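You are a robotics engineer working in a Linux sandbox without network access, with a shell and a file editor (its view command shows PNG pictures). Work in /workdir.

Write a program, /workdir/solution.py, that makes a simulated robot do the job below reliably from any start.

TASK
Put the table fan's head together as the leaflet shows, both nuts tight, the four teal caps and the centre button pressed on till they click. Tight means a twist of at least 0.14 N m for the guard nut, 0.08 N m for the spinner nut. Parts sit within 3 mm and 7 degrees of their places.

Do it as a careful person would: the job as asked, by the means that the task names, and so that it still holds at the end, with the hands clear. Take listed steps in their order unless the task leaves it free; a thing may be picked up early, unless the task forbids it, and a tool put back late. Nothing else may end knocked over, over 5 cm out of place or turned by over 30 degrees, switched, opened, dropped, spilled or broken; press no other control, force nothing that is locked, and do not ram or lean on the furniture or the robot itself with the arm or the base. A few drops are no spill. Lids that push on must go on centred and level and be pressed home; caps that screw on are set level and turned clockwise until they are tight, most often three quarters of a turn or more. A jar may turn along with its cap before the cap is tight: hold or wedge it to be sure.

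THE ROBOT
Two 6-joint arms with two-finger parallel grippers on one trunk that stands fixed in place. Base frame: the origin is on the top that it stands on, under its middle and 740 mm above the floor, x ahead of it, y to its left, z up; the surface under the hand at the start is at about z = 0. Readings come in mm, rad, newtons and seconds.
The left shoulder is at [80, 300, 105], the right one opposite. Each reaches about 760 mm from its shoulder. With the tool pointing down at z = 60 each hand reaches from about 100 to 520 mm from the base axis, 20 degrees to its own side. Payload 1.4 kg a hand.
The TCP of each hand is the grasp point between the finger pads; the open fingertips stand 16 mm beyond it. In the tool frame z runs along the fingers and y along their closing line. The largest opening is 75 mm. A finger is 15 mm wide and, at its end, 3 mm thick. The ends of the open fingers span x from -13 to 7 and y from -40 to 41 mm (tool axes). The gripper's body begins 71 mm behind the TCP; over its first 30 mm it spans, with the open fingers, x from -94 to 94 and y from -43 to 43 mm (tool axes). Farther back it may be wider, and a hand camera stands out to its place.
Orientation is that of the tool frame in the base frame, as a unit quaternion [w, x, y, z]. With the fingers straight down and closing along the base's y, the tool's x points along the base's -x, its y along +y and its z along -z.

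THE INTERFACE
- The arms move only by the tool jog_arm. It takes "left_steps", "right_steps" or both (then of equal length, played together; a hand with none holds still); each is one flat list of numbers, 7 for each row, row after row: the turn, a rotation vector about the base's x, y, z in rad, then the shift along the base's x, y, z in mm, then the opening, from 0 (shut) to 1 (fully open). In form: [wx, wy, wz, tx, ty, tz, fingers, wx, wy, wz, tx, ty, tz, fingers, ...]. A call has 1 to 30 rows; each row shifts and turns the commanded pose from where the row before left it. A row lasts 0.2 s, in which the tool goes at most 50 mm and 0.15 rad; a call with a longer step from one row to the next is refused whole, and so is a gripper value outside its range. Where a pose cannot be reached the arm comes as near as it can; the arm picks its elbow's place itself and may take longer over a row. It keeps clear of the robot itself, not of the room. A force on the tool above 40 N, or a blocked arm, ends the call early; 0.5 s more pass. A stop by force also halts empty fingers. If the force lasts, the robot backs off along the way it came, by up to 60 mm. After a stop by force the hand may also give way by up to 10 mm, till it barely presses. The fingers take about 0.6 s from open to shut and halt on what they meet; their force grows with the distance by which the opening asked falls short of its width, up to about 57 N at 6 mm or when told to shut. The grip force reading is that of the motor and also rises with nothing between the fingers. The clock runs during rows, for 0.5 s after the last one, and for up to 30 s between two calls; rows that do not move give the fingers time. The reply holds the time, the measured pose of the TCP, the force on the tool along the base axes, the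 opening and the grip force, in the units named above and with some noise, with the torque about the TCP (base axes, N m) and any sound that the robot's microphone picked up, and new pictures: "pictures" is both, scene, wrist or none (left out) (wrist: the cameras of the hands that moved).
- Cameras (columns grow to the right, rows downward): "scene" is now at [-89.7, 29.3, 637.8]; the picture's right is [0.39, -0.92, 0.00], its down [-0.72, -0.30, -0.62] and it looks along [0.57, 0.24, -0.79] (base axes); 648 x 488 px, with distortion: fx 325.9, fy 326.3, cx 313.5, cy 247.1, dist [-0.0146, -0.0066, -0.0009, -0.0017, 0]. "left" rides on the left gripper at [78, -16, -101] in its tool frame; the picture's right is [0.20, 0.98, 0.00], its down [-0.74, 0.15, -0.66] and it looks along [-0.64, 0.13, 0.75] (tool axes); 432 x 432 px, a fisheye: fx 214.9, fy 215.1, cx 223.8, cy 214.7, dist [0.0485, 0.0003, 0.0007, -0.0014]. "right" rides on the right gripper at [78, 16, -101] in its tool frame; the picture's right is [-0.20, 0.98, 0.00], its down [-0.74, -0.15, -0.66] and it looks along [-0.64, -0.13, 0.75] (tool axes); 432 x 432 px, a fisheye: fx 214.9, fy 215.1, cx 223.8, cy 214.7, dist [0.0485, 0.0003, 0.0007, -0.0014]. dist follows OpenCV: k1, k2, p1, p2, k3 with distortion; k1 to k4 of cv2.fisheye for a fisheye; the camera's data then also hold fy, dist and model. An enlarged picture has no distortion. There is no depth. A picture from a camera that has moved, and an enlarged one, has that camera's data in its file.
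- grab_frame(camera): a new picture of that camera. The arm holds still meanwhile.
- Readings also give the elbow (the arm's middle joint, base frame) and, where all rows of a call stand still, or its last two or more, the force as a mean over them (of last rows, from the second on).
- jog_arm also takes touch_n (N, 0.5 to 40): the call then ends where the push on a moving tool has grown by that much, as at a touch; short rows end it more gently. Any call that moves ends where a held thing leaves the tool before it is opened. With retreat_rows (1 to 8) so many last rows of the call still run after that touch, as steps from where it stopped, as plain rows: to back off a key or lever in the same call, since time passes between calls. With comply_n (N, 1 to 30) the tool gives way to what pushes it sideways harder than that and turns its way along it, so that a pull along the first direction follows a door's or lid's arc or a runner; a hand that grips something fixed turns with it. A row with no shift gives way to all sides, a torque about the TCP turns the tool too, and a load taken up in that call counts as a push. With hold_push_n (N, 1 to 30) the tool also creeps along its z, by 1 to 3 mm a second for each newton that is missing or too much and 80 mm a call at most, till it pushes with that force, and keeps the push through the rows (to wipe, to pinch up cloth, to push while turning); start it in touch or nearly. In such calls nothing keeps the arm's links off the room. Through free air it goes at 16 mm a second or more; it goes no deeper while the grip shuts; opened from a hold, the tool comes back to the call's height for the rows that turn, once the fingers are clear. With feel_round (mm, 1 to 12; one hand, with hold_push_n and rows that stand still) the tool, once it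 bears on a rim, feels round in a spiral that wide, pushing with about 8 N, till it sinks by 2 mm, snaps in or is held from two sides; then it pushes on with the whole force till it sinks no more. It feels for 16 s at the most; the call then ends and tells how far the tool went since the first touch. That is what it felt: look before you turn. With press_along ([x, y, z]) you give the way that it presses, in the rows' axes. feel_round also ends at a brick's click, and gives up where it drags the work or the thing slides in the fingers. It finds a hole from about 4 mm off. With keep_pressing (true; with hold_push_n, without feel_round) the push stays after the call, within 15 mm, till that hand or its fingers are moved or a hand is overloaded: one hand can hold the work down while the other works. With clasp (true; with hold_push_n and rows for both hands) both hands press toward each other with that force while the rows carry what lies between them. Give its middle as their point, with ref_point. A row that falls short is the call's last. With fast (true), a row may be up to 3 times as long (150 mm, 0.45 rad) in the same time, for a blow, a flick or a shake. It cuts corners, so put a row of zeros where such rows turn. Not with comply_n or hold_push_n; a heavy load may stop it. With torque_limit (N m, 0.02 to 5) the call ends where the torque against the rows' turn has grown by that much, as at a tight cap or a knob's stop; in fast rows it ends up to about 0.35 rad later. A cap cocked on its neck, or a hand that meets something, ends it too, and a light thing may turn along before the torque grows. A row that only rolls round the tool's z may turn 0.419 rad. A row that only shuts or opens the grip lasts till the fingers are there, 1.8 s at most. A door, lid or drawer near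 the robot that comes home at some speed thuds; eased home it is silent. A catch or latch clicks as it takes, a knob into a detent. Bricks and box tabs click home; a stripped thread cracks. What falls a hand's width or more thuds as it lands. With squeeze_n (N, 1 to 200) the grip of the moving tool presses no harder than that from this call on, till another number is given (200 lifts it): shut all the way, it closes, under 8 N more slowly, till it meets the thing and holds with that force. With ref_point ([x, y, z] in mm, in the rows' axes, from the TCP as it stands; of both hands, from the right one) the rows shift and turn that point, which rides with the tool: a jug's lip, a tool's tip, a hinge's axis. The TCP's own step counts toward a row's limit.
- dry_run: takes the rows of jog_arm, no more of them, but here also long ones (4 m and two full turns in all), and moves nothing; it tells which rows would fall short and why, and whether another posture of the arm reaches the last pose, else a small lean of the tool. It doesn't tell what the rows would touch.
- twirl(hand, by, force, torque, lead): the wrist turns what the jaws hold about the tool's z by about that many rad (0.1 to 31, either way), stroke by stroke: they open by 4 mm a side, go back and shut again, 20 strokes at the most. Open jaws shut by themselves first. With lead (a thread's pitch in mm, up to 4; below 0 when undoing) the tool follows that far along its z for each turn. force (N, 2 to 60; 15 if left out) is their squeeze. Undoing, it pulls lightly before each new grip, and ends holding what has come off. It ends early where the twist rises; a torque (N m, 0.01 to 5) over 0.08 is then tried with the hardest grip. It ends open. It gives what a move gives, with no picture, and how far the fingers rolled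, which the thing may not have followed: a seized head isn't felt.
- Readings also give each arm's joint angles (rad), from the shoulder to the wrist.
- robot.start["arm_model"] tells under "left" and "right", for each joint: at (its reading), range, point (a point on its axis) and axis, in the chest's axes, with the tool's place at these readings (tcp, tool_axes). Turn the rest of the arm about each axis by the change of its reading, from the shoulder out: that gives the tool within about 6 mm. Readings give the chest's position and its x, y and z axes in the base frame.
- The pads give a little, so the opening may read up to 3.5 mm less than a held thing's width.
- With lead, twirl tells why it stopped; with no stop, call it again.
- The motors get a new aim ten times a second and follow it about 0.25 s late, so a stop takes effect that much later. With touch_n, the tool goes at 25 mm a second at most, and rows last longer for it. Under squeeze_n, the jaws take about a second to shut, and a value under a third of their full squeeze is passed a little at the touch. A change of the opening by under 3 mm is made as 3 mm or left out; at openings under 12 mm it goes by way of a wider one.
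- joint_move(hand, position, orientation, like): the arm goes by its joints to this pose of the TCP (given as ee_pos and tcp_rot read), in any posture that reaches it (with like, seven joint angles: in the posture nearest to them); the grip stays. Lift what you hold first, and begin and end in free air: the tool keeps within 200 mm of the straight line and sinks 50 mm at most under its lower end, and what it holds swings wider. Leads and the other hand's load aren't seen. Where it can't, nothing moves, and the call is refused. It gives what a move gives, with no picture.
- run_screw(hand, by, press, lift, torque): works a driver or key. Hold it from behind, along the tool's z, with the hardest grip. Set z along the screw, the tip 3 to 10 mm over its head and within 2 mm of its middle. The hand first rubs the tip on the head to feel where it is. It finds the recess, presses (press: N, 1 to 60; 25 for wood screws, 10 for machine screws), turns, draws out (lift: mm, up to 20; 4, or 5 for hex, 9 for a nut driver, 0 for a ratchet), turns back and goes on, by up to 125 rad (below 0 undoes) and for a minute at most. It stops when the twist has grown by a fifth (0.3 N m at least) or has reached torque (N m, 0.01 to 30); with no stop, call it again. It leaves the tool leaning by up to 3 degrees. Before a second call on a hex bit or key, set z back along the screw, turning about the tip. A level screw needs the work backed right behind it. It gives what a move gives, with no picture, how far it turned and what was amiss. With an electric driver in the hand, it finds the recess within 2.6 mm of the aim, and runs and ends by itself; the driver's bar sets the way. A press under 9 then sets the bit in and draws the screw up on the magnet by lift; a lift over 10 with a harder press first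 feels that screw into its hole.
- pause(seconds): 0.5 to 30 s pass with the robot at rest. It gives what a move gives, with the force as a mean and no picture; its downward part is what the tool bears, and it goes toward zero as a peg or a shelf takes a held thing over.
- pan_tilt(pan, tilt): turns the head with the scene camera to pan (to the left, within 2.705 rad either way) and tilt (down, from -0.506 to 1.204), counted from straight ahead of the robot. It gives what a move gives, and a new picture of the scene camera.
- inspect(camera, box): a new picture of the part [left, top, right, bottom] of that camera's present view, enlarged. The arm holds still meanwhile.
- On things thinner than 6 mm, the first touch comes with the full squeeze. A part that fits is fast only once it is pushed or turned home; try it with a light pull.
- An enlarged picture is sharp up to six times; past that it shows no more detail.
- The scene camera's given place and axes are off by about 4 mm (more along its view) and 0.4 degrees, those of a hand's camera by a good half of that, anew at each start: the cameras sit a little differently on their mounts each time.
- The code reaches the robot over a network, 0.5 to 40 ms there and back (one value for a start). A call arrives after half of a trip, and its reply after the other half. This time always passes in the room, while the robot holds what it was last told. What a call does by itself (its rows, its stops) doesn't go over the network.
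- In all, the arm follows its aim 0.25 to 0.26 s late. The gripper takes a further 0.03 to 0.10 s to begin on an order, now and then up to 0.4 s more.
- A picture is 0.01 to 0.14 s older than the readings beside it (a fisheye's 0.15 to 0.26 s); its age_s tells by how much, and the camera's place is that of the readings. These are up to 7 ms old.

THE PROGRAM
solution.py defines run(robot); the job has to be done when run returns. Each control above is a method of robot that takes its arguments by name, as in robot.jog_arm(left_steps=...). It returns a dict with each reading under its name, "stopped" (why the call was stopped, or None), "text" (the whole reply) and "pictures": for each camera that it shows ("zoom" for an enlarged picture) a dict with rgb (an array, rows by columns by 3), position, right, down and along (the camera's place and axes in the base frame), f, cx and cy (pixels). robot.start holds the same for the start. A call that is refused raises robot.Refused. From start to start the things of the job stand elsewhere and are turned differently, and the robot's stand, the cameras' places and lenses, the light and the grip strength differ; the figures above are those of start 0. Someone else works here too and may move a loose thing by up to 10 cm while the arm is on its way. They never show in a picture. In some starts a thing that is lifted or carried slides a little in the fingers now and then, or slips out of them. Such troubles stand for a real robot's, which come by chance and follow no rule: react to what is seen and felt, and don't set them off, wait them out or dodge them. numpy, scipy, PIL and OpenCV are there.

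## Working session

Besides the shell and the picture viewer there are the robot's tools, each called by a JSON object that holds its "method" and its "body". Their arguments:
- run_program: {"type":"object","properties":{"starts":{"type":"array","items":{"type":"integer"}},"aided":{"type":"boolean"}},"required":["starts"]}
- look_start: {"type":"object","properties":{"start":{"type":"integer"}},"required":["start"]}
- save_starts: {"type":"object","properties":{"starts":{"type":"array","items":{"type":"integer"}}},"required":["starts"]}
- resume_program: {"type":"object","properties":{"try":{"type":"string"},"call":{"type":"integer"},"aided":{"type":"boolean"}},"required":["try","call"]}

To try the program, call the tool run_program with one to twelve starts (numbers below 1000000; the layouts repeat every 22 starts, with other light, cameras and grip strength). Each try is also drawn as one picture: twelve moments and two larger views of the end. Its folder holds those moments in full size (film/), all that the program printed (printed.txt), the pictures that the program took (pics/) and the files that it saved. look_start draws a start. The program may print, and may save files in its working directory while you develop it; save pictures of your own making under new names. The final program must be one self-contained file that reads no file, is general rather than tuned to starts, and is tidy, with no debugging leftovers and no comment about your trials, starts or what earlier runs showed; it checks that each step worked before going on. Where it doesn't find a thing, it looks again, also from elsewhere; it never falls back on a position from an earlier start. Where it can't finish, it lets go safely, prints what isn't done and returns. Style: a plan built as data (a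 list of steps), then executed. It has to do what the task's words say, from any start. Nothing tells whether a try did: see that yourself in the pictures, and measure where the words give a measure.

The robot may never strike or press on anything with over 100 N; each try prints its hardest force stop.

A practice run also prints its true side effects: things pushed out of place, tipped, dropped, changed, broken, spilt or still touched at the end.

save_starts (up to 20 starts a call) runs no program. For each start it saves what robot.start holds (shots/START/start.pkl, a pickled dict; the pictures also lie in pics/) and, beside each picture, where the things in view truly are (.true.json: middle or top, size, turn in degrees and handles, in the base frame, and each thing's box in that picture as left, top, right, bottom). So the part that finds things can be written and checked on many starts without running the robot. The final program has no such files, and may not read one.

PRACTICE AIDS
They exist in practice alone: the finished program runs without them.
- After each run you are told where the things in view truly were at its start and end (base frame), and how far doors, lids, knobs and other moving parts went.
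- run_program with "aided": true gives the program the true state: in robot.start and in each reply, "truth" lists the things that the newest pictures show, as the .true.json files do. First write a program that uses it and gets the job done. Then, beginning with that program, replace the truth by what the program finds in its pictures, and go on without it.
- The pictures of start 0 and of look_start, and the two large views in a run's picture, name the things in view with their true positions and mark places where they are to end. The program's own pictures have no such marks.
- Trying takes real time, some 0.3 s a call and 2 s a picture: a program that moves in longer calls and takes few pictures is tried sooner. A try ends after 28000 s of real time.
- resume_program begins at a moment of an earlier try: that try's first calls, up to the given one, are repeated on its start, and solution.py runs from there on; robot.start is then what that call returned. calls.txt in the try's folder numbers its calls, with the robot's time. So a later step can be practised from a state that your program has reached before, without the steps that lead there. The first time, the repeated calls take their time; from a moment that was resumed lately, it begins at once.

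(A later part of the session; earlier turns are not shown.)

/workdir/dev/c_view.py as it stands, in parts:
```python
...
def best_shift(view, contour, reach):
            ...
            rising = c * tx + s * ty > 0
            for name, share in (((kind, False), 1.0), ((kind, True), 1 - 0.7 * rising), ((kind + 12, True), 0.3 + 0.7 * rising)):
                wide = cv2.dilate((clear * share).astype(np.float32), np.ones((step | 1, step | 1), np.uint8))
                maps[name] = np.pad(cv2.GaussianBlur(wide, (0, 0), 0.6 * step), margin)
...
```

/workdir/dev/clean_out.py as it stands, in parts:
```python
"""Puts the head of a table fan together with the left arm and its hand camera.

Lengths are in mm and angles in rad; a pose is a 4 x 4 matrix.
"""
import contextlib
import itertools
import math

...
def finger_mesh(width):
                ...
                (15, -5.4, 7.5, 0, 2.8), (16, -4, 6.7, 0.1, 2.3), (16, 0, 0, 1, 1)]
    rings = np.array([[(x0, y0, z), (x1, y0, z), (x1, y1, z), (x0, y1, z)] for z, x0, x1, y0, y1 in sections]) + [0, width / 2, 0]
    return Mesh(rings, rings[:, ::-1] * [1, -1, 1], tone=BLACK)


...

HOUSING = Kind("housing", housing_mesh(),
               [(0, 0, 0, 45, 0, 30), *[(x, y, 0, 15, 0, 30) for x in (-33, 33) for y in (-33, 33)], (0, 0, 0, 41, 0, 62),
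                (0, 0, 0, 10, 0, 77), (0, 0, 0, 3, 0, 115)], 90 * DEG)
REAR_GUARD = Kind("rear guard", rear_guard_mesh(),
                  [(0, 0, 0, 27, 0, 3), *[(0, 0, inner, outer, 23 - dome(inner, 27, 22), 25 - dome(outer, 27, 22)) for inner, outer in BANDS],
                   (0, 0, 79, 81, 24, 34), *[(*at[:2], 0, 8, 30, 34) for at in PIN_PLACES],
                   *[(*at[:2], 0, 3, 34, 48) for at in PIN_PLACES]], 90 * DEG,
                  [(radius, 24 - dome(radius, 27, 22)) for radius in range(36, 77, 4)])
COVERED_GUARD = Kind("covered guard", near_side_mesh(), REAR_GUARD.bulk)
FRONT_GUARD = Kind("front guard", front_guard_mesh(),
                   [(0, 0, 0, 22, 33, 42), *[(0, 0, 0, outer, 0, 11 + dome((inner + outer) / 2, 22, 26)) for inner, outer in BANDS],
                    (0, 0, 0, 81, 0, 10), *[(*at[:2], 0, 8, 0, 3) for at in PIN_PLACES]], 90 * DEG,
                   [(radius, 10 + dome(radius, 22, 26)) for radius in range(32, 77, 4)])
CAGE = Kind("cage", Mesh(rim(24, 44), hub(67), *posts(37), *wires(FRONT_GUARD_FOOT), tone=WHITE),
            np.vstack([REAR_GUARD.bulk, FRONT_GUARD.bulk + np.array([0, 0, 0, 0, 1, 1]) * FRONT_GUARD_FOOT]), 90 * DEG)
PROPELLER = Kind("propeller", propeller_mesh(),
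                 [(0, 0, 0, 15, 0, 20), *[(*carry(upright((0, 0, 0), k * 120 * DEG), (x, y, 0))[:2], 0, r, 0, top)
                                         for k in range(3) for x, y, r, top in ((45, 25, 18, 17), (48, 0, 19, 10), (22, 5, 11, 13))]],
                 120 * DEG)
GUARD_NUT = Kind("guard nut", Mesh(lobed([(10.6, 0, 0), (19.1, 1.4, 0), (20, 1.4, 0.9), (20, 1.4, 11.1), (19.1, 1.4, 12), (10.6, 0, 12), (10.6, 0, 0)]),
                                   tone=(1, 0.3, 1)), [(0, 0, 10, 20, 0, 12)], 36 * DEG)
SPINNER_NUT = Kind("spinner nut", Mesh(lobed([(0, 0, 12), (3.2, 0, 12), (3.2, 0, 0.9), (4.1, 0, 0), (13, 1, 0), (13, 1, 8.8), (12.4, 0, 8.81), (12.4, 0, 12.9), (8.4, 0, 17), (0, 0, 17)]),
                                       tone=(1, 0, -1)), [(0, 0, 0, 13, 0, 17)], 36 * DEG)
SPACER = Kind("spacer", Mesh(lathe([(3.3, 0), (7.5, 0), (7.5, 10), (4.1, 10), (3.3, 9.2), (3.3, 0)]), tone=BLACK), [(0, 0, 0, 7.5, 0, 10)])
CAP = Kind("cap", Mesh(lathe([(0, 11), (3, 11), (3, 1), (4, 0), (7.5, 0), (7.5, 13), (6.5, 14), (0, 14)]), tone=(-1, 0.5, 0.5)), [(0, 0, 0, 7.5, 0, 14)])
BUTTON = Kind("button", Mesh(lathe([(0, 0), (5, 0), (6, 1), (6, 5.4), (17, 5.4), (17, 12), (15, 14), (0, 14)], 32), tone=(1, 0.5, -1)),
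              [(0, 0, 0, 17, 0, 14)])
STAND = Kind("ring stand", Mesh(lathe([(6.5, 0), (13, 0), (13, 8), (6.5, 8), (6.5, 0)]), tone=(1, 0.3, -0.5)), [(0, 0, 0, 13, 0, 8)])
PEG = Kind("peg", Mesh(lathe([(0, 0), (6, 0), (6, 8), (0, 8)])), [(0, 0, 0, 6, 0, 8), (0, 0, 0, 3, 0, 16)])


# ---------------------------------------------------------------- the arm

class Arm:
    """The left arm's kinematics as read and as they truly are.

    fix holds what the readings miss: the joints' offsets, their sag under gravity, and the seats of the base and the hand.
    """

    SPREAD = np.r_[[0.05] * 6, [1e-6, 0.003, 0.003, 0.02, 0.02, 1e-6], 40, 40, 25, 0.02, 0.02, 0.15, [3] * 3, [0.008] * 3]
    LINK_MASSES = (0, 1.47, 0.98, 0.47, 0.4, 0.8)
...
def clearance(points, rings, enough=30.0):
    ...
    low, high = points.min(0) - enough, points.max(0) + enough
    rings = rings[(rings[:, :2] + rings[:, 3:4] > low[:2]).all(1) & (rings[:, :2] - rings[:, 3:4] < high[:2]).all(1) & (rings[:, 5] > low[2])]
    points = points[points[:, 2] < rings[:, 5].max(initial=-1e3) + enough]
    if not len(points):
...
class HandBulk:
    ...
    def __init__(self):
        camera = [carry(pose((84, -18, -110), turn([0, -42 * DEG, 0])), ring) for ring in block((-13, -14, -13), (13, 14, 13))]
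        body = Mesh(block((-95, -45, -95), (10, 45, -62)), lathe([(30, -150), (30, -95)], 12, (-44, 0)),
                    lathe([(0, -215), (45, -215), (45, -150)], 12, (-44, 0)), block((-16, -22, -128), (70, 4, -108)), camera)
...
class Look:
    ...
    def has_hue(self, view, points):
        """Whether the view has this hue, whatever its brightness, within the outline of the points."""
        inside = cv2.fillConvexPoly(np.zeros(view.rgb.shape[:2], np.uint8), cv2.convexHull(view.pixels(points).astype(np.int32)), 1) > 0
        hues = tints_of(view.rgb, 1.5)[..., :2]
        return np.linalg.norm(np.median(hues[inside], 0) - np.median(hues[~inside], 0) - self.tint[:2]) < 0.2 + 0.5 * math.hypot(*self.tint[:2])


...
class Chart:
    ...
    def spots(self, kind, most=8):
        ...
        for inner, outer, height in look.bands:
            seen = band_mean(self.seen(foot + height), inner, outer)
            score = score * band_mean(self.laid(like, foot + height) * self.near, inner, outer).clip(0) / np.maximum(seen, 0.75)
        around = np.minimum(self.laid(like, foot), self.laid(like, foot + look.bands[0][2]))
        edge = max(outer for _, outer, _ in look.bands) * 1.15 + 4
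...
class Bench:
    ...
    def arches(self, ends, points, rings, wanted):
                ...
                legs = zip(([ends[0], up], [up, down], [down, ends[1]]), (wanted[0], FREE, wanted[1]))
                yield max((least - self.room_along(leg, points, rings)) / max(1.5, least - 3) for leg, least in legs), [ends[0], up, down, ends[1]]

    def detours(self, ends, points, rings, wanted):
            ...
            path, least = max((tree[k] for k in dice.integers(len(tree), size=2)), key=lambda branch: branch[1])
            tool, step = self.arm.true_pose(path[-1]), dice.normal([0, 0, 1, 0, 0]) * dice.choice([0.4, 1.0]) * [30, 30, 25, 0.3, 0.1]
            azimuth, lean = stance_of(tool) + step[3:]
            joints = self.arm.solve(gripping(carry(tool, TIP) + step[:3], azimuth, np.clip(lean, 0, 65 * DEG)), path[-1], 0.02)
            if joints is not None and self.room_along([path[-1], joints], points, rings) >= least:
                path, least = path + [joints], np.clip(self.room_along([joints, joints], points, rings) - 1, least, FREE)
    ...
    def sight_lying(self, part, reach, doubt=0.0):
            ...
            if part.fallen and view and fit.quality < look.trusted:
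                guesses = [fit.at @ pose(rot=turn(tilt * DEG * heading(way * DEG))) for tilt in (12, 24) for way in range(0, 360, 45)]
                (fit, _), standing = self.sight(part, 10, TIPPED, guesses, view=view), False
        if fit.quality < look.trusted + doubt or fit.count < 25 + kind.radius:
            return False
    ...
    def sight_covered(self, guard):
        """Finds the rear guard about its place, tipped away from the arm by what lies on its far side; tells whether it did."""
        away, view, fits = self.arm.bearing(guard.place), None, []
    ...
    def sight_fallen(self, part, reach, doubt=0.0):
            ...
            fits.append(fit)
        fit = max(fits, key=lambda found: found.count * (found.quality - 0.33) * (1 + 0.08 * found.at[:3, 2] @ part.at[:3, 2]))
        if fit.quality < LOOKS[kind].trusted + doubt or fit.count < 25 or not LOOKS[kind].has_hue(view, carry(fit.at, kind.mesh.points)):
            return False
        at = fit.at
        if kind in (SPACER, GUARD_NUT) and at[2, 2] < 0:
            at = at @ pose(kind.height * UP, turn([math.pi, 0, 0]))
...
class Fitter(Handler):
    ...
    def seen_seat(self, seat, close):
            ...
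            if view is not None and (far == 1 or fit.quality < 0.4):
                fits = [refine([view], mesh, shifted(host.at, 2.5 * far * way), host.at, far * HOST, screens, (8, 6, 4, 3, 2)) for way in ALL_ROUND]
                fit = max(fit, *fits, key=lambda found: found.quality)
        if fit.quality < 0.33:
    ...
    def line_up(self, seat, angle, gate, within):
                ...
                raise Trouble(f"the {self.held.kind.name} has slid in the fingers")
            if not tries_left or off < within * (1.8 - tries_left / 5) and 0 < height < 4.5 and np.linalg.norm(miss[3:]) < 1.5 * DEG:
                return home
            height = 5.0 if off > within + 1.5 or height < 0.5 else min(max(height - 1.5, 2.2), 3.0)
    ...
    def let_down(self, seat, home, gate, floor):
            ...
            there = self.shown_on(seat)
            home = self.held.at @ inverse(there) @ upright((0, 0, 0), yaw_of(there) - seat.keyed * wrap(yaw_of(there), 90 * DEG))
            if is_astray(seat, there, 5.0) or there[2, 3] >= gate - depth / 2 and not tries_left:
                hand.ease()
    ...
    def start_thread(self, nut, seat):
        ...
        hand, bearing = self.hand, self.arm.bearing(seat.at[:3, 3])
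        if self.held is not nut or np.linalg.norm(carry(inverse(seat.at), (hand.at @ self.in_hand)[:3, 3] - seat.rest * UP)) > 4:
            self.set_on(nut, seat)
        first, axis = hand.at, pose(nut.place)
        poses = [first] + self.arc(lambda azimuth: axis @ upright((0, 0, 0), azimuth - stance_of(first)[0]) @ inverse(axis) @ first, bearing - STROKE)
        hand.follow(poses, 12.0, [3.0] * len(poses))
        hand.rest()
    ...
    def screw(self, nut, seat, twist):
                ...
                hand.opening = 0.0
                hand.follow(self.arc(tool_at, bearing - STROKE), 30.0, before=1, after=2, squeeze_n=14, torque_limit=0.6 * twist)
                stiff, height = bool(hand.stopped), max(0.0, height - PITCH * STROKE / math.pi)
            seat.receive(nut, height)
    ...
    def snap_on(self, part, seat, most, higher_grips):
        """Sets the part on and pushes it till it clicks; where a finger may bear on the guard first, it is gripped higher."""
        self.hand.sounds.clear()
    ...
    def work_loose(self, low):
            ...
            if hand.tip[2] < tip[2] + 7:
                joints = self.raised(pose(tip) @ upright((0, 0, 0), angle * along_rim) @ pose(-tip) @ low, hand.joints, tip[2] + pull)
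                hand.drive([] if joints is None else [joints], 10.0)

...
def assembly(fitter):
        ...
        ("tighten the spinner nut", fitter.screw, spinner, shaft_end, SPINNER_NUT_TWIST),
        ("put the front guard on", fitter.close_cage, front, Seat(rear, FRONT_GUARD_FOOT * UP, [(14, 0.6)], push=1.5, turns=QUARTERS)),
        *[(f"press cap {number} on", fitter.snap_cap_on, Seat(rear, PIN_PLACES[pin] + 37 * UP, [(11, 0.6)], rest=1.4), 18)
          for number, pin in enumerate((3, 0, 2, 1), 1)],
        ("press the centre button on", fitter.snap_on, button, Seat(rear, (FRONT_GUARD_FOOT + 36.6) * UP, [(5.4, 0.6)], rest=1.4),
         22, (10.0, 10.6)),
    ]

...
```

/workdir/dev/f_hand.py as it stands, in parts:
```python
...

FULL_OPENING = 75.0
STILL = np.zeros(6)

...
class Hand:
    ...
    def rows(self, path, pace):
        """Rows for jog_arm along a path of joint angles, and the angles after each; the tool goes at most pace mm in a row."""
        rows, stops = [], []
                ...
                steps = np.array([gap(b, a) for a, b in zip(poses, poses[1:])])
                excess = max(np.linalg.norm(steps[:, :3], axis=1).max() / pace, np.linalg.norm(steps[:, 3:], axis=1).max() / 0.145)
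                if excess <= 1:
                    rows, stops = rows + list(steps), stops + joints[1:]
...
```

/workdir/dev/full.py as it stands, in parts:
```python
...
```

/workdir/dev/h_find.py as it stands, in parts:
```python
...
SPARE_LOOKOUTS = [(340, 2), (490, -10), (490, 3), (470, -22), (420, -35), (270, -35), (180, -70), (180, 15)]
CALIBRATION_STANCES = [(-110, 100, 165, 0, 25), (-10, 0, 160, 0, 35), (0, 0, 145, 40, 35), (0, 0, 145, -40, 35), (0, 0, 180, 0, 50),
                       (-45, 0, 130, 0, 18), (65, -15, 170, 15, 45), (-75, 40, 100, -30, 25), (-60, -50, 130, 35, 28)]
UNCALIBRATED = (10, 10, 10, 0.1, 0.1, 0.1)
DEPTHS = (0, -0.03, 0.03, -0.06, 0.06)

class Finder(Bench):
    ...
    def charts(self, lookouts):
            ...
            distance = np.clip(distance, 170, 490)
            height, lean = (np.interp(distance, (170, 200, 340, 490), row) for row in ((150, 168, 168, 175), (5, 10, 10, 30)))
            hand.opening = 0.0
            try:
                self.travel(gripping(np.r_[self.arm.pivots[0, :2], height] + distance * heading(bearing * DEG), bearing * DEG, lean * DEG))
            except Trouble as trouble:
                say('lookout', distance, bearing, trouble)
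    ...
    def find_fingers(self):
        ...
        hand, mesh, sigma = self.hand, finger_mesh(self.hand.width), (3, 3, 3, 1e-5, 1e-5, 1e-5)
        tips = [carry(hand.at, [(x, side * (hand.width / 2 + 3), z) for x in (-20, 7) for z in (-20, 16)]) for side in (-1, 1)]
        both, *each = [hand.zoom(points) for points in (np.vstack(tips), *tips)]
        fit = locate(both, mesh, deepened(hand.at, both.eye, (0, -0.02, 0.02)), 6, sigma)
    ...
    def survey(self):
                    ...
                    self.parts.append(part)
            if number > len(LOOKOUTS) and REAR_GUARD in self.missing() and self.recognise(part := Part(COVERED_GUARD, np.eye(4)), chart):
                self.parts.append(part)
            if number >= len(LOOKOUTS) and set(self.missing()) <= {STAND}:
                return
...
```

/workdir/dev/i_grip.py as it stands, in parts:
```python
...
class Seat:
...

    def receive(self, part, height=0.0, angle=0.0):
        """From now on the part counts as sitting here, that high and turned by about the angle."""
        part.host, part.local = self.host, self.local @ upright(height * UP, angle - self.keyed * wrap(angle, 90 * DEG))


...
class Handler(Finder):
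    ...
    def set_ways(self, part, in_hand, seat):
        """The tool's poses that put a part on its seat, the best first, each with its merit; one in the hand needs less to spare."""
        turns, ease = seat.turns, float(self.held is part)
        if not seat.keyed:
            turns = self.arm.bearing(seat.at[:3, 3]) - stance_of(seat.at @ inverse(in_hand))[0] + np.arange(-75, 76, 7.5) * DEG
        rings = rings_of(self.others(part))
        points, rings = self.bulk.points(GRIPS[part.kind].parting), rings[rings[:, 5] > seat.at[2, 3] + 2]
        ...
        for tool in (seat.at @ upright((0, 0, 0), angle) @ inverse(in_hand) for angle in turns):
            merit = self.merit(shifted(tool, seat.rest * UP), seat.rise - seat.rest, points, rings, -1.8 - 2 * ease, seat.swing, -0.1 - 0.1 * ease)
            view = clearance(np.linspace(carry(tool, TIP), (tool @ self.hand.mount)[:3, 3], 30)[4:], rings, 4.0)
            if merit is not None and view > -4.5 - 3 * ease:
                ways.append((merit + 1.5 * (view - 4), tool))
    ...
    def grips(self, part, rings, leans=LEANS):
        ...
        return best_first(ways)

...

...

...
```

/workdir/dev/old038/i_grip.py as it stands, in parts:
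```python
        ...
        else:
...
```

```bash
cd /workdir/dev; mkdir -p old067; cp [a-n]_*.py old067/; cat > tidy1.py <<'EOF'
exec(open('ed.py').read())
sub('a_geom.py','''"""Puts the head of a table fan together with the left arm and its hand camera.

Lengths''','''"""Puts the head of a table fan together with the left arm and its hand camera.

Every part has a small mesh, which is fitted to the edges in the pictures. The housing, seen from several postures, first
shows how the arm's readings err. Each part is then taken, lined up over its seat by sight, let down, and checked.
The plan is at the end of the file: preparation() and assembly() list the steps, and execute() does them.

Lengths''')
sub('c_view.py','''            for name, share in (((kind, False), 1.0), ((kind, True), 1 - 0.7 * rising), ((kind + 12, True), 0.3 + 0.7 * rising)):
''','''            shares = {(kind, False): 1.0, (kind, True): 1 - 0.7 * rising, (kind + 12, True): 0.3 + 0.7 * rising}
            for name, share in shares.items():
''')
sub('d_parts.py','''    rings = np.array([[(x0, y0, z), (x1, y0, z), (x1, y1, z), (x0, y1, z)] for z, x0, x1, y0, y1 in sections]) + [0, width / 2, 0]
''','''    rings = np.array([[(x0, y0, z), (x1, y0, z), (x1, y1, z), (x0, y1, z)] for z, x0, x1, y0, y1 in sections])
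    rings += [0, width / 2, 0]
''')
s=open('d_parts.py').read(); a=s.index('HOUSING = Kind(')
s=s[:a]+'''HOUSING = Kind(
    "housing", housing_mesh(),
    [(0, 0, 0, 45, 0, 30), *[(x, y, 0, 15, 0, 30) for x in (-33, 33) for y in (-33, 33)],
     (0, 0, 0, 41, 0, 62), (0, 0, 0, 10, 0, 77), (0, 0, 0, 3, 0, 115)],
    90 * DEG)
REAR_GUARD = Kind(
    "rear guard", rear_guard_mesh(),
    [(0, 0, 0, 27, 0, 3), *[(0, 0, inner, outer, 23 - dome(inner, 27, 22), 25 - dome(outer, 27, 22)) for inner, outer in BANDS],
     (0, 0, 79, 81, 24, 34), *[(*at[:2], 0, 8, 30, 34) for at in PIN_PLACES], *[(*at[:2], 0, 3, 34, 48) for at in PIN_PLACES]],
    90 * DEG, [(radius, 24 - dome(radius, 27, 22)) for radius in range(36, 77, 4)])
COVERED_GUARD = Kind("covered guard", near_side_mesh(), REAR_GUARD.bulk)
FRONT_GUARD = Kind(
    "front guard", front_guard_mesh(),
    [(0, 0, 0, 22, 33, 42), *[(0, 0, 0, outer, 0, 11 + dome((inner + outer) / 2, 22, 26)) for inner, outer in BANDS],
     (0, 0, 0, 81, 0, 10), *[(*at[:2], 0, 8, 0, 3) for at in PIN_PLACES]],
    90 * DEG, [(radius, 10 + dome(radius, 22, 26)) for radius in range(32, 77, 4)])
CAGE = Kind(
    "cage", Mesh(rim(24, 44), hub(67), *posts(37), *wires(FRONT_GUARD_FOOT), tone=WHITE),
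    np.vstack([REAR_GUARD.bulk, FRONT_GUARD.bulk + np.array([0, 0, 0, 0, 1, 1]) * FRONT_GUARD_FOOT]),
    90 * DEG)
PROPELLER = Kind(
    "propeller", propeller_mesh(),
    [(0, 0, 0, 15, 0, 20), *[(*carry(upright((0, 0, 0), k * 120 * DEG), (x, y, 0))[:2], 0, radius, 0, top)
                             for k in range(3) for x, y, radius, top in ((45, 25, 18, 17), (48, 0, 19, 10), (22, 5, 11, 13))]],
    120 * DEG)
GUARD_NUT = Kind(
    "guard nut", Mesh(lobed([(10.6, 0, 0), (19.1, 1.4, 0), (20, 1.4, 0.9), (20, 1.4, 11.1), (19.1, 1.4, 12), (10.6, 0, 12),
                             (10.6, 0, 0)]), tone=(1, 0.3, 1)),
    [(0, 0, 10, 20, 0, 12)], 36 * DEG)
SPINNER_NUT = Kind(
    "spinner nut", Mesh(lobed([(0, 0, 12), (3.2, 0, 12), (3.2, 0, 0.9), (4.1, 0, 0), (13, 1, 0), (13, 1, 8.8),
                               (12.4, 0, 8.81), (12.4, 0, 12.9), (8.4, 0, 17), (0, 0, 17)]), tone=(1, 0, -1)),
    [(0, 0, 0, 13, 0, 17)], 36 * DEG)
SPACER = Kind(
    "spacer", Mesh(lathe([(3.3, 0), (7.5, 0), (7.5, 10), (4.1, 10), (3.3, 9.2), (3.3, 0)]), tone=BLACK),
    [(0, 0, 0, 7.5, 0, 10)])
CAP = Kind(
    "cap", Mesh(lathe([(0, 11), (3, 11), (3, 1), (4, 0), (7.5, 0), (7.5, 13), (6.5, 14), (0, 14)]), tone=(-1, 0.5, 0.5)),
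    [(0, 0, 0, 7.5, 0, 14)])
BUTTON = Kind(
    "button", Mesh(lathe([(0, 0), (5, 0), (6, 1), (6, 5.4), (17, 5.4), (17, 12), (15, 14), (0, 14)], 32), tone=(1, 0.5, -1)),
    [(0, 0, 0, 17, 0, 14)])
STAND = Kind(
    "ring stand", Mesh(lathe([(6.5, 0), (13, 0), (13, 8), (6.5, 8), (6.5, 0)]), tone=(1, 0.3, -0.5)),
    [(0, 0, 0, 13, 0, 8)])
PEG = Kind("peg", Mesh(lathe([(0, 0), (6, 0), (6, 8), (0, 8)])), [(0, 0, 0, 6, 0, 8), (0, 0, 0, 3, 0, 16)])
'''
s=s.replace("""    [(0, 0, 0, 27, 0, 3), *[(0, 0, inner, outer, 23 - dome(inner, 27, 22), 25 - dome(outer, 27, 22)) for inner, outer in BANDS],
     (0, 0, 79, 81, 24, 34), *[(*at[:2], 0, 8, 30, 34) for at in PIN_PLACES], *[(*at[:2], 0, 3, 34, 48) for at in PIN_PLACES]],
""","""    [(0, 0, 0, 27, 0, 3), (0, 0, 79, 81, 24, 34),
     *[(0, 0, inner, outer, 23 - dome(inner, 27, 22), 25 - dome(outer, 27, 22)) for inner, outer in BANDS],
     *[(*at[:2], 0, 8, 30, 34) for at in PIN_PLACES], *[(*at[:2], 0, 3, 34, 48) for at in PIN_PLACES]],
""").replace("""    [(0, 0, 0, 15, 0, 20), *[(*carry(upright((0, 0, 0), k * 120 * DEG), (x, y, 0))[:2], 0, radius, 0, top)
                             for k in range(3) for x, y, radius, top in ((45, 25, 18, 17), (48, 0, 19, 10), (22, 5, 11, 13))]],
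""","""    [(0, 0, 0, 15, 0, 20),
     *[(*carry(upright((0, 0, 0), k * 120 * DEG), (x, y, 0))[:2], 0, radius, 0, top)
       for k in range(3) for x, y, radius, top in ((45, 25, 18, 17), (48, 0, 19, 10), (22, 5, 11, 13))]],
""")
open('d_parts.py','w').write(s)
sub('f_hand.py','''"""Rows for jog_arm along a path of joint angles, and the angles after each; the tool goes at most pace mm in a row."""''','''"""Rows for jog_arm, of at most pace mm each, along a path of joint angles; and the angles after each row."""''')
sub('f_hand.py','''                excess = max(np.linalg.norm(steps[:, :3], axis=1).max() / pace, np.linalg.norm(steps[:, 3:], axis=1).max() / 0.145)
''','''                excess = (np.linalg.norm(steps.reshape(-1, 2, 3), axis=2) / [pace, ROW_TURN]).max()
''')
sub('f_hand.py',"FULL_OPENING = 75.0\n","FULL_OPENING, ROW_TURN = 75.0, 0.145\n")
sub('g_room.py','''    rings = rings[(rings[:, :2] + rings[:, 3:4] > low[:2]).all(1) & (rings[:, :2] - rings[:, 3:4] < high[:2]).all(1) & (rings[:, 5] > low[2])]
''','''    near = (rings[:, :2] + rings[:, 3:4] > low[:2]) & (rings[:, :2] - rings[:, 3:4] < high[:2])
    rings = rings[near.all(1) & (rings[:, 5] > low[2])]
''')
sub('g_room.py','''        camera = [carry(pose((84, -18, -110), turn([0, -42 * DEG, 0])), ring) for ring in block((-13, -14, -13), (13, 14, 13))]
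''','''        camera = carry(pose((84, -18, -110), turn([0, -42 * DEG, 0])), block((-13, -14, -13), (13, 14, 13)))
''')
sub('g_spot.py','''        inside = cv2.fillConvexPoly(np.zeros(view.rgb.shape[:2], np.uint8), cv2.convexHull(view.pixels(points).astype(np.int32)), 1) > 0
''','''        outline = cv2.convexHull(view.pixels(points).astype(np.int32))
        inside = cv2.fillConvexPoly(np.zeros(view.rgb.shape[:2], np.uint8), outline, 1) > 0
''')
sub('g_spot.py','''        return np.linalg.norm(np.median(hues[inside], 0) - np.median(hues[~inside], 0) - self.tint[:2]) < 0.2 + 0.5 * math.hypot(*self.tint[:2])
''','''        hue = np.median(hues[inside], 0) - np.median(hues[~inside], 0)
        return np.linalg.norm(hue - self.tint[:2]) < 0.2 + 0.5 * math.hypot(*self.tint[:2])
''')
sub('g_spot.py','''            seen = band_mean(self.seen(foot + height), inner, outer)
            score = score * band_mean(self.laid(like, foot + height) * self.near, inner, outer).clip(0) / np.maximum(seen, 0.75)
''','''            seen = np.maximum(band_mean(self.seen(foot + height), inner, outer), 0.75)
            score = score * band_mean(self.laid(like, foot + height) * self.near, inner, outer).clip(0) / seen
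''')
sub('h_bench.py','''                yield max((least - self.room_along(leg, points, rings)) / max(1.5, least - 3) for leg, least in legs), [ends[0], up, down, ends[1]]
''','''                lack = max((least - self.room_along(leg, points, rings)) / max(1.5, least - 3) for leg, least in legs)
                yield lack, [ends[0], up, down, ends[1]]
''')
sub('h_bench.py','''            tool, step = self.arm.true_pose(path[-1]), dice.normal([0, 0, 1, 0, 0]) * dice.choice([0.4, 1.0]) * [30, 30, 25, 0.3, 0.1]
''','''            tool = self.arm.true_pose(path[-1])
            step = dice.normal([0, 0, 1, 0, 0]) * dice.choice([0.4, 1.0]) * [30, 30, 25, 0.3, 0.1]
''')
sub('h_bench.py','''            joints = self.arm.solve(gripping(carry(tool, TIP) + step[:3], azimuth, np.clip(lean, 0, 65 * DEG)), path[-1], 0.02)
''','''            goal = gripping(carry(tool, TIP) + step[:3], azimuth, np.clip(lean, 0, 65 * DEG))
            joints = self.arm.solve(goal, path[-1], 0.02)
''')
sub('h_bench.py','''                guesses = [fit.at @ pose(rot=turn(tilt * DEG * heading(way * DEG))) for tilt in (12, 24) for way in range(0, 360, 45)]
''','''                guesses = [fit.at @ pose(rot=turn(tilt * DEG * heading(way * DEG)))
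                           for tilt in (12, 24) for way in range(0, 360, 45)]
''')
sub('h_bench.py','''"""Finds the rear guard about its place, tipped away from the arm by what lies on its far side; tells whether it did."""''','''"""Finds the rear guard about its place, tipped by what lies on its far side; tells whether it did."""''')
sub('h_bench.py','''        fit = max(fits, key=lambda found: found.count * (found.quality - 0.33) * (1 + 0.08 * found.at[:3, 2] @ part.at[:3, 2]))
''','''        axis = part.at[:3, 2]
        fit = max(fits, key=lambda found: found.count * (found.quality - 0.33) * (1 + 0.08 * found.at[:3, 2] @ axis))
''')
sub('h_bench.py','''        if fit.quality < LOOKS[kind].trusted + doubt or fit.count < 25 or not LOOKS[kind].has_hue(view, carry(fit.at, kind.mesh.points)):
            return False
        at = fit.at
''','''        at, look = fit.at, LOOKS[kind]
        if fit.quality < look.trusted + doubt or fit.count < 25 or not look.has_hue(view, carry(at, kind.mesh.points)):
            return False
''')
sub('h_find.py','''CALIBRATION_STANCES = [(-110, 100, 165, 0, 25), (-10, 0, 160, 0, 35), (0, 0, 145, 40, 35), (0, 0, 145, -40, 35), (0, 0, 180, 0, 50),
                       (-45, 0, 130, 0, 18), (65, -15, 170, 15, 45), (-75, 40, 100, -30, 25), (-60, -50, 130, 35, 28)]
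''','''CALIBRATION_STANCES = [(-110, 100, 165, 0, 25), (-10, 0, 160, 0, 35), (0, 0, 145, 40, 35),
                       (0, 0, 145, -40, 35), (0, 0, 180, 0, 50), (-45, 0, 130, 0, 18),
                       (65, -15, 170, 15, 45), (-75, 40, 100, -30, 25), (-60, -50, 130, 35, 28)]
''')
sub('h_find.py','''            height, lean = (np.interp(distance, (170, 200, 340, 490), row) for row in ((150, 168, 168, 175), (5, 10, 10, 30)))
            hand.opening = 0.0
            try:
                self.travel(gripping(np.r_[self.arm.pivots[0, :2], height] + distance * heading(bearing * DEG), bearing * DEG, lean * DEG))
''','''            height, lean = np.interp(distance, (170, 200, 340, 490), (150, 168, 168, 175)), np.interp(distance, (170, 200, 340, 490), (5, 10, 10, 30))
            point = np.r_[self.arm.pivots[0, :2], height] + distance * heading(bearing * DEG)
            hand.opening = 0.0
            try:
                self.travel(gripping(point, bearing * DEG, lean * DEG))
''')
sub('h_find.py','''            height, lean = np.interp(distance, (170, 200, 340, 490), (150, 168, 168, 175)), np.interp(distance, (170, 200, 340, 490), (5, 10, 10, 30))
''','''            height = np.interp(distance, (170, 200, 340, 490), (150, 168, 168, 175))
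            lean = np.interp(distance, (170, 200, 340, 490), (5, 10, 10, 30))
''')
sub('h_find.py','''        tips = [carry(hand.at, [(x, side * (hand.width / 2 + 3), z) for x in (-20, 7) for z in (-20, 16)]) for side in (-1, 1)]
''','''        sides = np.array([-1, 1]) * (hand.width / 2 + 3)
        tips = [carry(hand.at, [(x, y, z) for x in (-20, 7) for z in (-20, 16)]) for y in sides]
''')
sub('h_find.py','''            if number > len(LOOKOUTS) and REAR_GUARD in self.missing() and self.recognise(part := Part(COVERED_GUARD, np.eye(4)), chart):
                self.parts.append(part)
''','''            if number > len(LOOKOUTS) and REAR_GUARD in self.missing():
                if self.recognise(part := Part(COVERED_GUARD, np.eye(4)), chart):
                    self.parts.append(part)
''')
sub('i_grip.py','''"""The tool's poses that put a part on its seat, the best first, each with its merit; one in the hand needs less to spare."""''','''"""The tool's poses that put a part on its seat, the best first, each with its merit.

        A part that is in the hand already needs less room to spare.
        """''')
sub('i_grip.py','''            turns = self.arm.bearing(seat.at[:3, 3]) - stance_of(seat.at @ inverse(in_hand))[0] + np.arange(-75, 76, 7.5) * DEG
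''','''            straight = self.arm.bearing(seat.at[:3, 3]) - stance_of(seat.at @ inverse(in_hand))[0]
            turns = straight + np.arange(-75, 76, 7.5) * DEG
''')
sub('i_grip.py','''            merit = self.merit(shifted(tool, seat.rest * UP), seat.rise - seat.rest, points, rings, -1.8 - 2 * ease, seat.swing, -0.1 - 0.1 * ease)
''','''            merit = self.merit(shifted(tool, seat.rest * UP), seat.rise - seat.rest, points, rings,
                               least=-1.8 - 2 * ease, best_swing=seat.swing, margin=-0.1 - 0.1 * ease)
''')
sub('i_grip.py','''                    ways.append((merit - (0.3 * abs(lean - grip.lean) + 3 * max(0, lean - grip.most)) / DEG - 1.5 * higher, tool))
''','''                    cost = (0.3 * abs(lean - grip.lean) + 3 * max(0, lean - grip.most)) / DEG + 1.5 * higher
                    ways.append((merit - cost, tool))
''')
sub('i_grip.py','''            if np.linalg.norm(move) > 8 or tilt_of(inverse(planned) @ part.at) > 15 * DEG or self.arm.nearest(goal, hand.joints)[1] > 0.1 + rise / 5:
''','''            elsewhere = np.linalg.norm(move) > 8 or tilt_of(inverse(planned) @ part.at) > 15 * DEG
            if elsewhere or self.arm.nearest(goal, hand.joints)[1] > 0.1 + rise / 5:
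''')
sub('i_grip.py','''            guesses = [hand.at @ pose(TIP, turn([0, angle * DEG, 0])) @ pose(-TIP) @ self.in_hand for angle in (0, -7, 7, -15, 15, -25, 25)]
''','''            guesses = [hand.at @ pose(TIP, turn([0, angle * DEG, 0])) @ pose(-TIP) @ self.in_hand
                       for angle in (0, -7, 7, -15, 15, -25, 25)]
''')
sub('i_grip.py','''            if self.allowed([self.hand.here(), self.arm.nearest(above, self.arm.home)[0], self.arm.nearest(tool, self.arm.home)[0]]):
''','''            if self.allowed([self.hand.here(), *(self.arm.nearest(goal, self.arm.home)[0] for goal in (above, tool))]):
''')
sub('i_grip.py','''        lying, part.at = part.at, spot.at
        handy = part.kind.radius > 60 or self.is_handy(part, self.others(part)) and (seat is None or self.ways_to_take(part, seat))
        part.at = lying
''','''        if part.kind.radius > 60:
            return True
        before, part.at = part.at, spot.at
        handy = self.is_handy(part, self.others(part)) and (seat is None or self.ways_to_take(part, seat))
        part.at = before
''')
sub('i_grip.py','''        room = np.min([np.linalg.norm(places - other.place[:2], axis=1) - radius - (115 if other is self.housing else other.kind.radius)
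                       for other in self.others(part)], 0)
        cost = np.linalg.norm(places - (self.came_from if self.held is part else part.at)[:2, 3], axis=1) - 6 * np.minimum(room, 32)
''','''        room = np.min([np.linalg.norm(places - other.place[:2], axis=1) - (115 if other is self.housing else other.kind.radius)
                       for other in self.others(part)], 0) - radius
        origin = self.came_from if self.held is part else part.at
        cost = np.linalg.norm(places - origin[:2, 3], axis=1) - 6 * np.minimum(room, 32)
'''.replace("        room = np.min([np.linalg.norm(places - other.place[:2], axis=1) - (115 if other is self.housing else other.kind.radius)\n                       for other in self.others(part)], 0) - radius\n",
"        taken = [(other.place[:2], 115 if other is self.housing else other.kind.radius) for other in self.others(part)]\n        room = np.min([np.linalg.norm(places - middle, axis=1) - radius - size for middle, size in taken], 0)\n"))
sub('i_grip.py','''        for most, place in itertools.product(TUMBLE_LEANS[:-3:-1], (*self.bare_places(part), np.r_[part.ball[0][:2], BOARD])):
''','''        places = (*self.bare_places(part), np.r_[part.ball[0][:2], BOARD])
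        for most, place in itertools.product(TUMBLE_LEANS[:-3:-1], places):
''')
sub('i_grip.py','''                merits = [self.merit(gripping(place + 7 * UP, azimuth, lean, PAD), 35, points, rings) for lean in (TUMBLE_LEANS[0], most)]
''','''                tools = [gripping(place + 7 * UP, azimuth, lean, PAD) for lean in (TUMBLE_LEANS[0], most)]
                merits = [self.merit(tool, 35, points, rings) for tool in tools]
''')
sub('i_grip.py','''        azimuths = math.atan2(part.at[1, 2], part.at[0, 2]) + np.arange(0, 360, 15 if abs(part.at[2, 2]) > 0.985 else 180) * DEG
''','''        on_end = abs(part.at[2, 2]) > 0.985
        azimuths = math.atan2(part.at[1, 2], part.at[0, 2]) + np.arange(0, 360, 15 if on_end else 180) * DEG
''')
sub('i_grip.py','''                ways.append((merit - min(awkwardness(pose(rot=leaning(0, lean)) @ inverse(tool) @ part.at) for lean in TUMBLE_LEANS), tool))
''','''                ends = [pose(rot=leaning(0, lean)) @ inverse(tool) @ part.at for lean in TUMBLE_LEANS]
                ways.append((merit - min(map(awkwardness, ends)), tool))
''')
sub('i_grip.py','''            ends = [lying(part.kind, place, leaning(facing, lean * DEG) @ self.in_hand[:3, :3]) for lean in range(-34, 58, 2)]
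''','''            leans = np.arange(-34, 58, 2) * DEG
            ends = [lying(part.kind, place, leaning(facing, lean) @ self.in_hand[:3, :3]) for lean in leans]
''')
between('i_grip.py','''        """Poses in which the shut hand''','''                track = np.r_[top''','''        """Poses in which the shut hand, on its side, hooks behind the part or bears on it; the best first, with their pulls."""
        points, rings, ways = self.bulk.points(0.0), rings_of(self.others(part)), []
        top = np.r_[part.ball[0][:2], part.rings()[:, 5].max()]
        azimuths, hook = self.arm.bearing(top) + np.arange(-90, 91, 15) * DEG, min(part.kind.radius, 17) + 4
        for azimuth, lean, roll, behind in itertools.product(azimuths, (45, 55), (-90, -60, 60, 90), (hook, 0)):
            out = -heading(azimuth)
            tool = pose(top - behind * out, leaning(azimuth, lean * DEG) @ turn([0, 0, roll * DEG])) @ pose(-NOSE)
            path = [self.arm.solve(shifted(tool, back * out + up * UP), self.arm.home, -0.1)
                    for back, up in ((DRAW, 10), (0, 8), (0, 0), (DRAW, 0))]
            if all(joints is not None for joints in path) and (room := self.room_along(path, points, rings)) > 2:
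'''.replace("on its side, hooks behind the part or bears on it; the best first, with their pulls.","on its side, hooks behind the part or bears on it: the best first, with pulls."))
sub('i_grip.py','''                gain = min(math.dist(track[-1, :2], self.housing.place[:2]), 140) - max(math.dist(track[-1, :2], self.arm.pivots[0, :2]), 600)
                bare = self.bare[np.linalg.norm(GRID - track[-1, :2], axis=-1) < 30].mean()
''','''                end = track[-1, :2]
                gain = min(math.dist(end, self.housing.place[:2]), 140) - max(math.dist(end, self.arm.pivots[0, :2]), 600)
                bare = self.bare[np.linalg.norm(GRID - end, axis=-1) < 30].mean()
''')
sub('i_grip.py','''            if near and part.kind in (GUARD_NUT, SPINNER_NUT, SPACER, CAP, BUTTON) and not self.is_handy(part, [self.housing]):
''','''            small = part.kind in (GUARD_NUT, SPINNER_NUT, SPACER, CAP, BUTTON)
            if near and small and not self.is_handy(part, [self.housing]):
''')
sub('i_grip.py','''            pull = max(pulls, key=lambda by: min(math.dist((middle + by)[:2], other.place[:2]) - other.kind.radius for other in self.others()))
''','''            pull = max(pulls, key=lambda by: min(math.dist((middle + by)[:2], other.place[:2]) - other.kind.radius
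                                                 for other in self.others()))
''')
sub('j_fit.py','''                fits = [refine([view], mesh, shifted(host.at, 2.5 * far * way), host.at, far * HOST, screens, (8, 6, 4, 3, 2)) for way in ALL_ROUND]
''','''                starts = [shifted(host.at, 2.5 * far * way) for way in ALL_ROUND]
                fits = [refine([view], mesh, at, host.at, far * HOST, screens, (8, 6, 4, 3, 2)) for at in starts]
''')
sub('j_fit.py','''            if not tries_left or off < within * (1.8 - tries_left / 5) and 0 < height < 4.5 and np.linalg.norm(miss[3:]) < 1.5 * DEG:
''','''            in_line = off < within * (1.8 - tries_left / 5) and 0 < height < 4.5 and np.linalg.norm(miss[3:]) < 1.5 * DEG
            if in_line or not tries_left:
''')
sub('j_fit.py','''            home = self.held.at @ inverse(there) @ upright((0, 0, 0), yaw_of(there) - seat.keyed * wrap(yaw_of(there), 90 * DEG))
''','''            home = self.held.at @ inverse(there) @ upright((0, 0, 0), seat.fitting(yaw_of(there)))
''')
sub('i_grip.py','''    def receive(self, part, height=0.0, angle=0.0):
        """From now on the part counts as sitting here, that high and turned by about the angle."""
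        part.host, part.local = self.host, self.local @ upright(height * UP, angle - self.keyed * wrap(angle, 90 * DEG))
''','''    def fitting(self, angle):
        """The angle nearest to this one at which the part fits."""
        return angle - self.keyed * wrap(angle, 90 * DEG)

    def receive(self, part, height=0.0, angle=0.0):
        """From now on the part counts as sitting here, that high and turned by about the angle."""
        part.host, part.local = self.host, self.local @ upright(height * UP, self.fitting(angle))
''')
sub('j_fit.py','''        if self.held is not nut or np.linalg.norm(carry(inverse(seat.at), (hand.at @ self.in_hand)[:3, 3] - seat.rest * UP)) > 4:
            self.set_on(nut, seat)
        first, axis = hand.at, pose(nut.place)
        poses = [first] + self.arc(lambda azimuth: axis @ upright((0, 0, 0), azimuth - stance_of(first)[0]) @ inverse(axis) @ first, bearing - STROKE)
''','''        if self.held is not nut or math.dist((hand.at @ self.in_hand)[:3, 3], carry(seat.at, seat.rest * UP)) > 4:
            self.set_on(nut, seat)
        first, axis = hand.at, nut.place

        def tool_at(azimuth):
            return upright(axis, azimuth - stance_of(first)[0]) @ pose(-axis) @ first

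        poses = [first] + self.arc(tool_at, bearing - STROKE)
''')
sub('j_fit.py','''                hand.follow(self.arc(tool_at, bearing - STROKE), 30.0, before=1, after=2, squeeze_n=14, torque_limit=0.6 * twist)
''','''                poses = self.arc(tool_at, bearing - STROKE)
                hand.follow(poses, 30.0, before=1, after=2, squeeze_n=14, torque_limit=0.6 * twist)
''')
sub('j_fit.py','''"""Sets the part on and pushes it till it clicks; where a finger may bear on the guard first, it is gripped higher."""''','''"""Sets the part on and pushes it till it clicks; where a finger bears on the guard first, it is gripped higher."""''')
sub('j_fit.py','''                joints = self.raised(pose(tip) @ upright((0, 0, 0), angle * along_rim) @ pose(-tip) @ low, hand.joints, tip[2] + pull)
''','''                joints = self.raised(upright(tip, angle * along_rim) @ pose(-tip) @ low, hand.joints, tip[2] + pull)
''')
sub('n_plan.py','''        ("put the front guard on", fitter.close_cage, front, Seat(rear, FRONT_GUARD_FOOT * UP, [(14, 0.6)], push=1.5, turns=QUARTERS)),
''','''        ("put the front guard on", fitter.close_cage, front,
         Seat(rear, FRONT_GUARD_FOOT * UP, [(14, 0.6)], push=1.5, turns=QUARTERS)),
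''')
sub('n_plan.py','''        ("press the centre button on", fitter.snap_on, button, Seat(rear, (FRONT_GUARD_FOOT + 36.6) * UP, [(5.4, 0.6)], rest=1.4),
         22, (10.0, 10.6)),
''','''        ("press the centre button on", fitter.snap_on, button,
         Seat(rear, (FRONT_GUARD_FOOT + 36.6) * UP, [(5.4, 0.6)], rest=1.4), 22, (10.0, 10.6)),
''')
EOF
cat ed.py; python tidy1.py; python clean.py; awk 'length>125{print FNR": "$0}' clean_out.py; diff <(sed -n '/def ways_to_draw/,/def draw_out/p' old067/i_grip.py) <(sed -n '/def ways_to_draw/,/def draw_out/p' i_grip.py)
```

```text
def sub(f,a,b,n=1):
    s=open(f).read(); assert s.count(a)>=1,(f,a); open(f,'w').write(s.replace(a,b) if n==0 else s.replace(a,b,n))
def between(f,a,b,new):
    s=open(f).read(); i=s.index(a); j=s.index(b,i) if b else len(s); open(f,'w').write(s[:i]+new+s[j:])
once: ['__len__']
attrs never read set()
2252 lines; longest [124, 124, 125, 125, 125, 125, 125, 125] over 140: 0 over 120: 38
2c2
<         """Poses in which the shut hand, laid on its side, hooks behind the part or bears on it, the best first; each with its pull."""
---
>         """Poses in which the shut hand, on its side, hooks behind the part or bears on it: the best first, with pulls."""
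5,8c5,10
<         for swing, lean, roll, behind in itertools.product(range(-90, 91, 15), (45, 55), (-90, -60, 60, 90), (min(part.kind.radius, 17) + 4, 0)):
<             out = -heading(self.arm.bearing(top) + swing * DEG)
<             tool = pose(top - behind * out, leaning(self.arm.bearing(top) + swing * DEG, lean * DEG) @ turn([0, 0, roll * DEG])) @ pose(-NOSE)
<             path = [self.arm.solve(shifted(tool, back * out + up * UP), self.arm.home, -0.1) for back, up in ((DRAW, 10), (0, 8), (0, 0), (DRAW, 0))]
---
>         azimuths, hook = self.arm.bearing(top) + np.arange(-90, 91, 15) * DEG, min(part.kind.radius, 17) + 4
>         for azimuth, lean, roll, behind in itertools.product(azimuths, (45, 55), (-90, -60, 60, 90), (hook, 0)):
>             out = -heading(azimuth)
>             tool = pose(top - behind * out, leaning(azimuth, lean * DEG) @ turn([0, 0, roll * DEG])) @ pose(-NOSE)
>             path = [self.arm.solve(shifted(tool, back * out + up * UP), self.arm.home, -0.1)
>                     for back, up in ((DRAW, 10), (0, 8), (0, 0), (DRAW, 0))]
11,12c13,15
<                 gain = min(math.dist(track[-1, :2], self.housing.place[:2]), 140) - max(math.dist(track[-1, :2], self.arm.pivots[0, :2]), 600)
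<                 bare = self.bare[np.linalg.norm(GRID - track[-1, :2], axis=-1) < 30].mean()
---
>                 end = track[-1, :2]
>                 gain = min(math.dist(end, self.housing.place[:2]), 140) - max(math.dist(end, self.arm.pivots[0, :2]), 600)
>                 bare = self.bare[np.linalg.norm(GRID - end, axis=-1) < 30].mean()
```

```bash
cd /workdir; for f in runs/064_start*/log.txt; do echo "$(echo $f | cut -d/ -f2) feel $(grep -c ' feel' $f) anew $(grep -c ' anew t' $f) loose $(grep -c ' loose' $f) lost $(grep -c 'lost' $f) tight $(grep -c 'tight travel' $f) detour $(grep -c 'detour' $f) aside $(grep -c 'aside [a-z]' $f) blocked $(grep -c 'blocked' $f) strokes $(grep -c ' stroke ' $f) twist: $(grep ' twist' $f | awk '{printf "%s ", $3}' | tr -d '\n' | cut -c1-90)"; done; cd dev; sh mk.sh; python -c "
exec(open('full.py').read()); b=ck('064_start64',89); print(len(HandBulk().body), b.ways_to_take(b.all_of(CAP)[0], spot_seat(pose((400,200,11))))[0][0], next(b.ways_to_draw(b.all_of(CAP)[0]))[1])"
```

```text
064_start112 feel 0 anew 0 loose 0 lost 3 tight 0 detour 0 aside 2 blocked 1 strokes 39 twist: 4 8 12 16 20 4 8 12 
064_start113 feel 7 anew 0 loose 0 lost 0 tight 0 detour 0 aside 1 blocked 0 strokes 39 twist: 4 8 12 4 8 12 
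064_start115 feel 0 anew 0 loose 0 lost 0 tight 0 detour 2 aside 2 blocked 1 strokes 39 twist: 4 8 12 16 20 24 4 8 12 16 
064_start119 feel 10 anew 0 loose 0 lost 0 tight 0 detour 2 aside 1 blocked 0 strokes 39 twist: 4 8 12 16 20 24 4 8 12 
064_start121 feel 10 anew 0 loose 3 lost 0 tight 0 detour 0 aside 2 blocked 1 strokes 39 twist: 4 8 12 16 20 4 8 12 16 
064_start122 feel 0 anew 0 loose 1 lost 0 tight 0 detour 0 aside 2 blocked 1 strokes 39 twist: 4 8 12 16 20 24 4 8 12 16 20 24 
064_start123 feel 41 anew 0 loose 0 lost 0 tight 0 detour 3 aside 2 blocked 0 strokes 39 twist: 4 8 12 16 20 24 4 8 12 16 20 
064_start125 feel 0 anew 0 loose 0 lost 0 tight 0 detour 1 aside 1 blocked 1 strokes 39 twist: 4 8 12 16 20 4 8 12 
064_start126 feel 9 anew 0 loose 0 lost 0 tight 0 detour 0 aside 2 blocked 1 strokes 39 twist: 4 8 12 16 20 24 28 32 4 8 12 16 
064_start42 feel 0 anew 0 loose 0 lost 0 tight 0 detour 0 aside 1 blocked 0 strokes 0 twist: 
064_start64 feel 10 anew 0 loose 0 lost 0 tight 0 detour 0 aside 2 blocked 1 strokes 39 twist: 4 8 12 16 20 24 4 8 12 16 20 
064_start86 feel 0 anew 0 loose 1 lost 0 tight 0 detour 0 aside 2 blocked 1 strokes 39 twist: 4 8 12 16 20 4 8 12 16 
761 25.902610072748928 [-55.06  23.84  -0.  ]
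```

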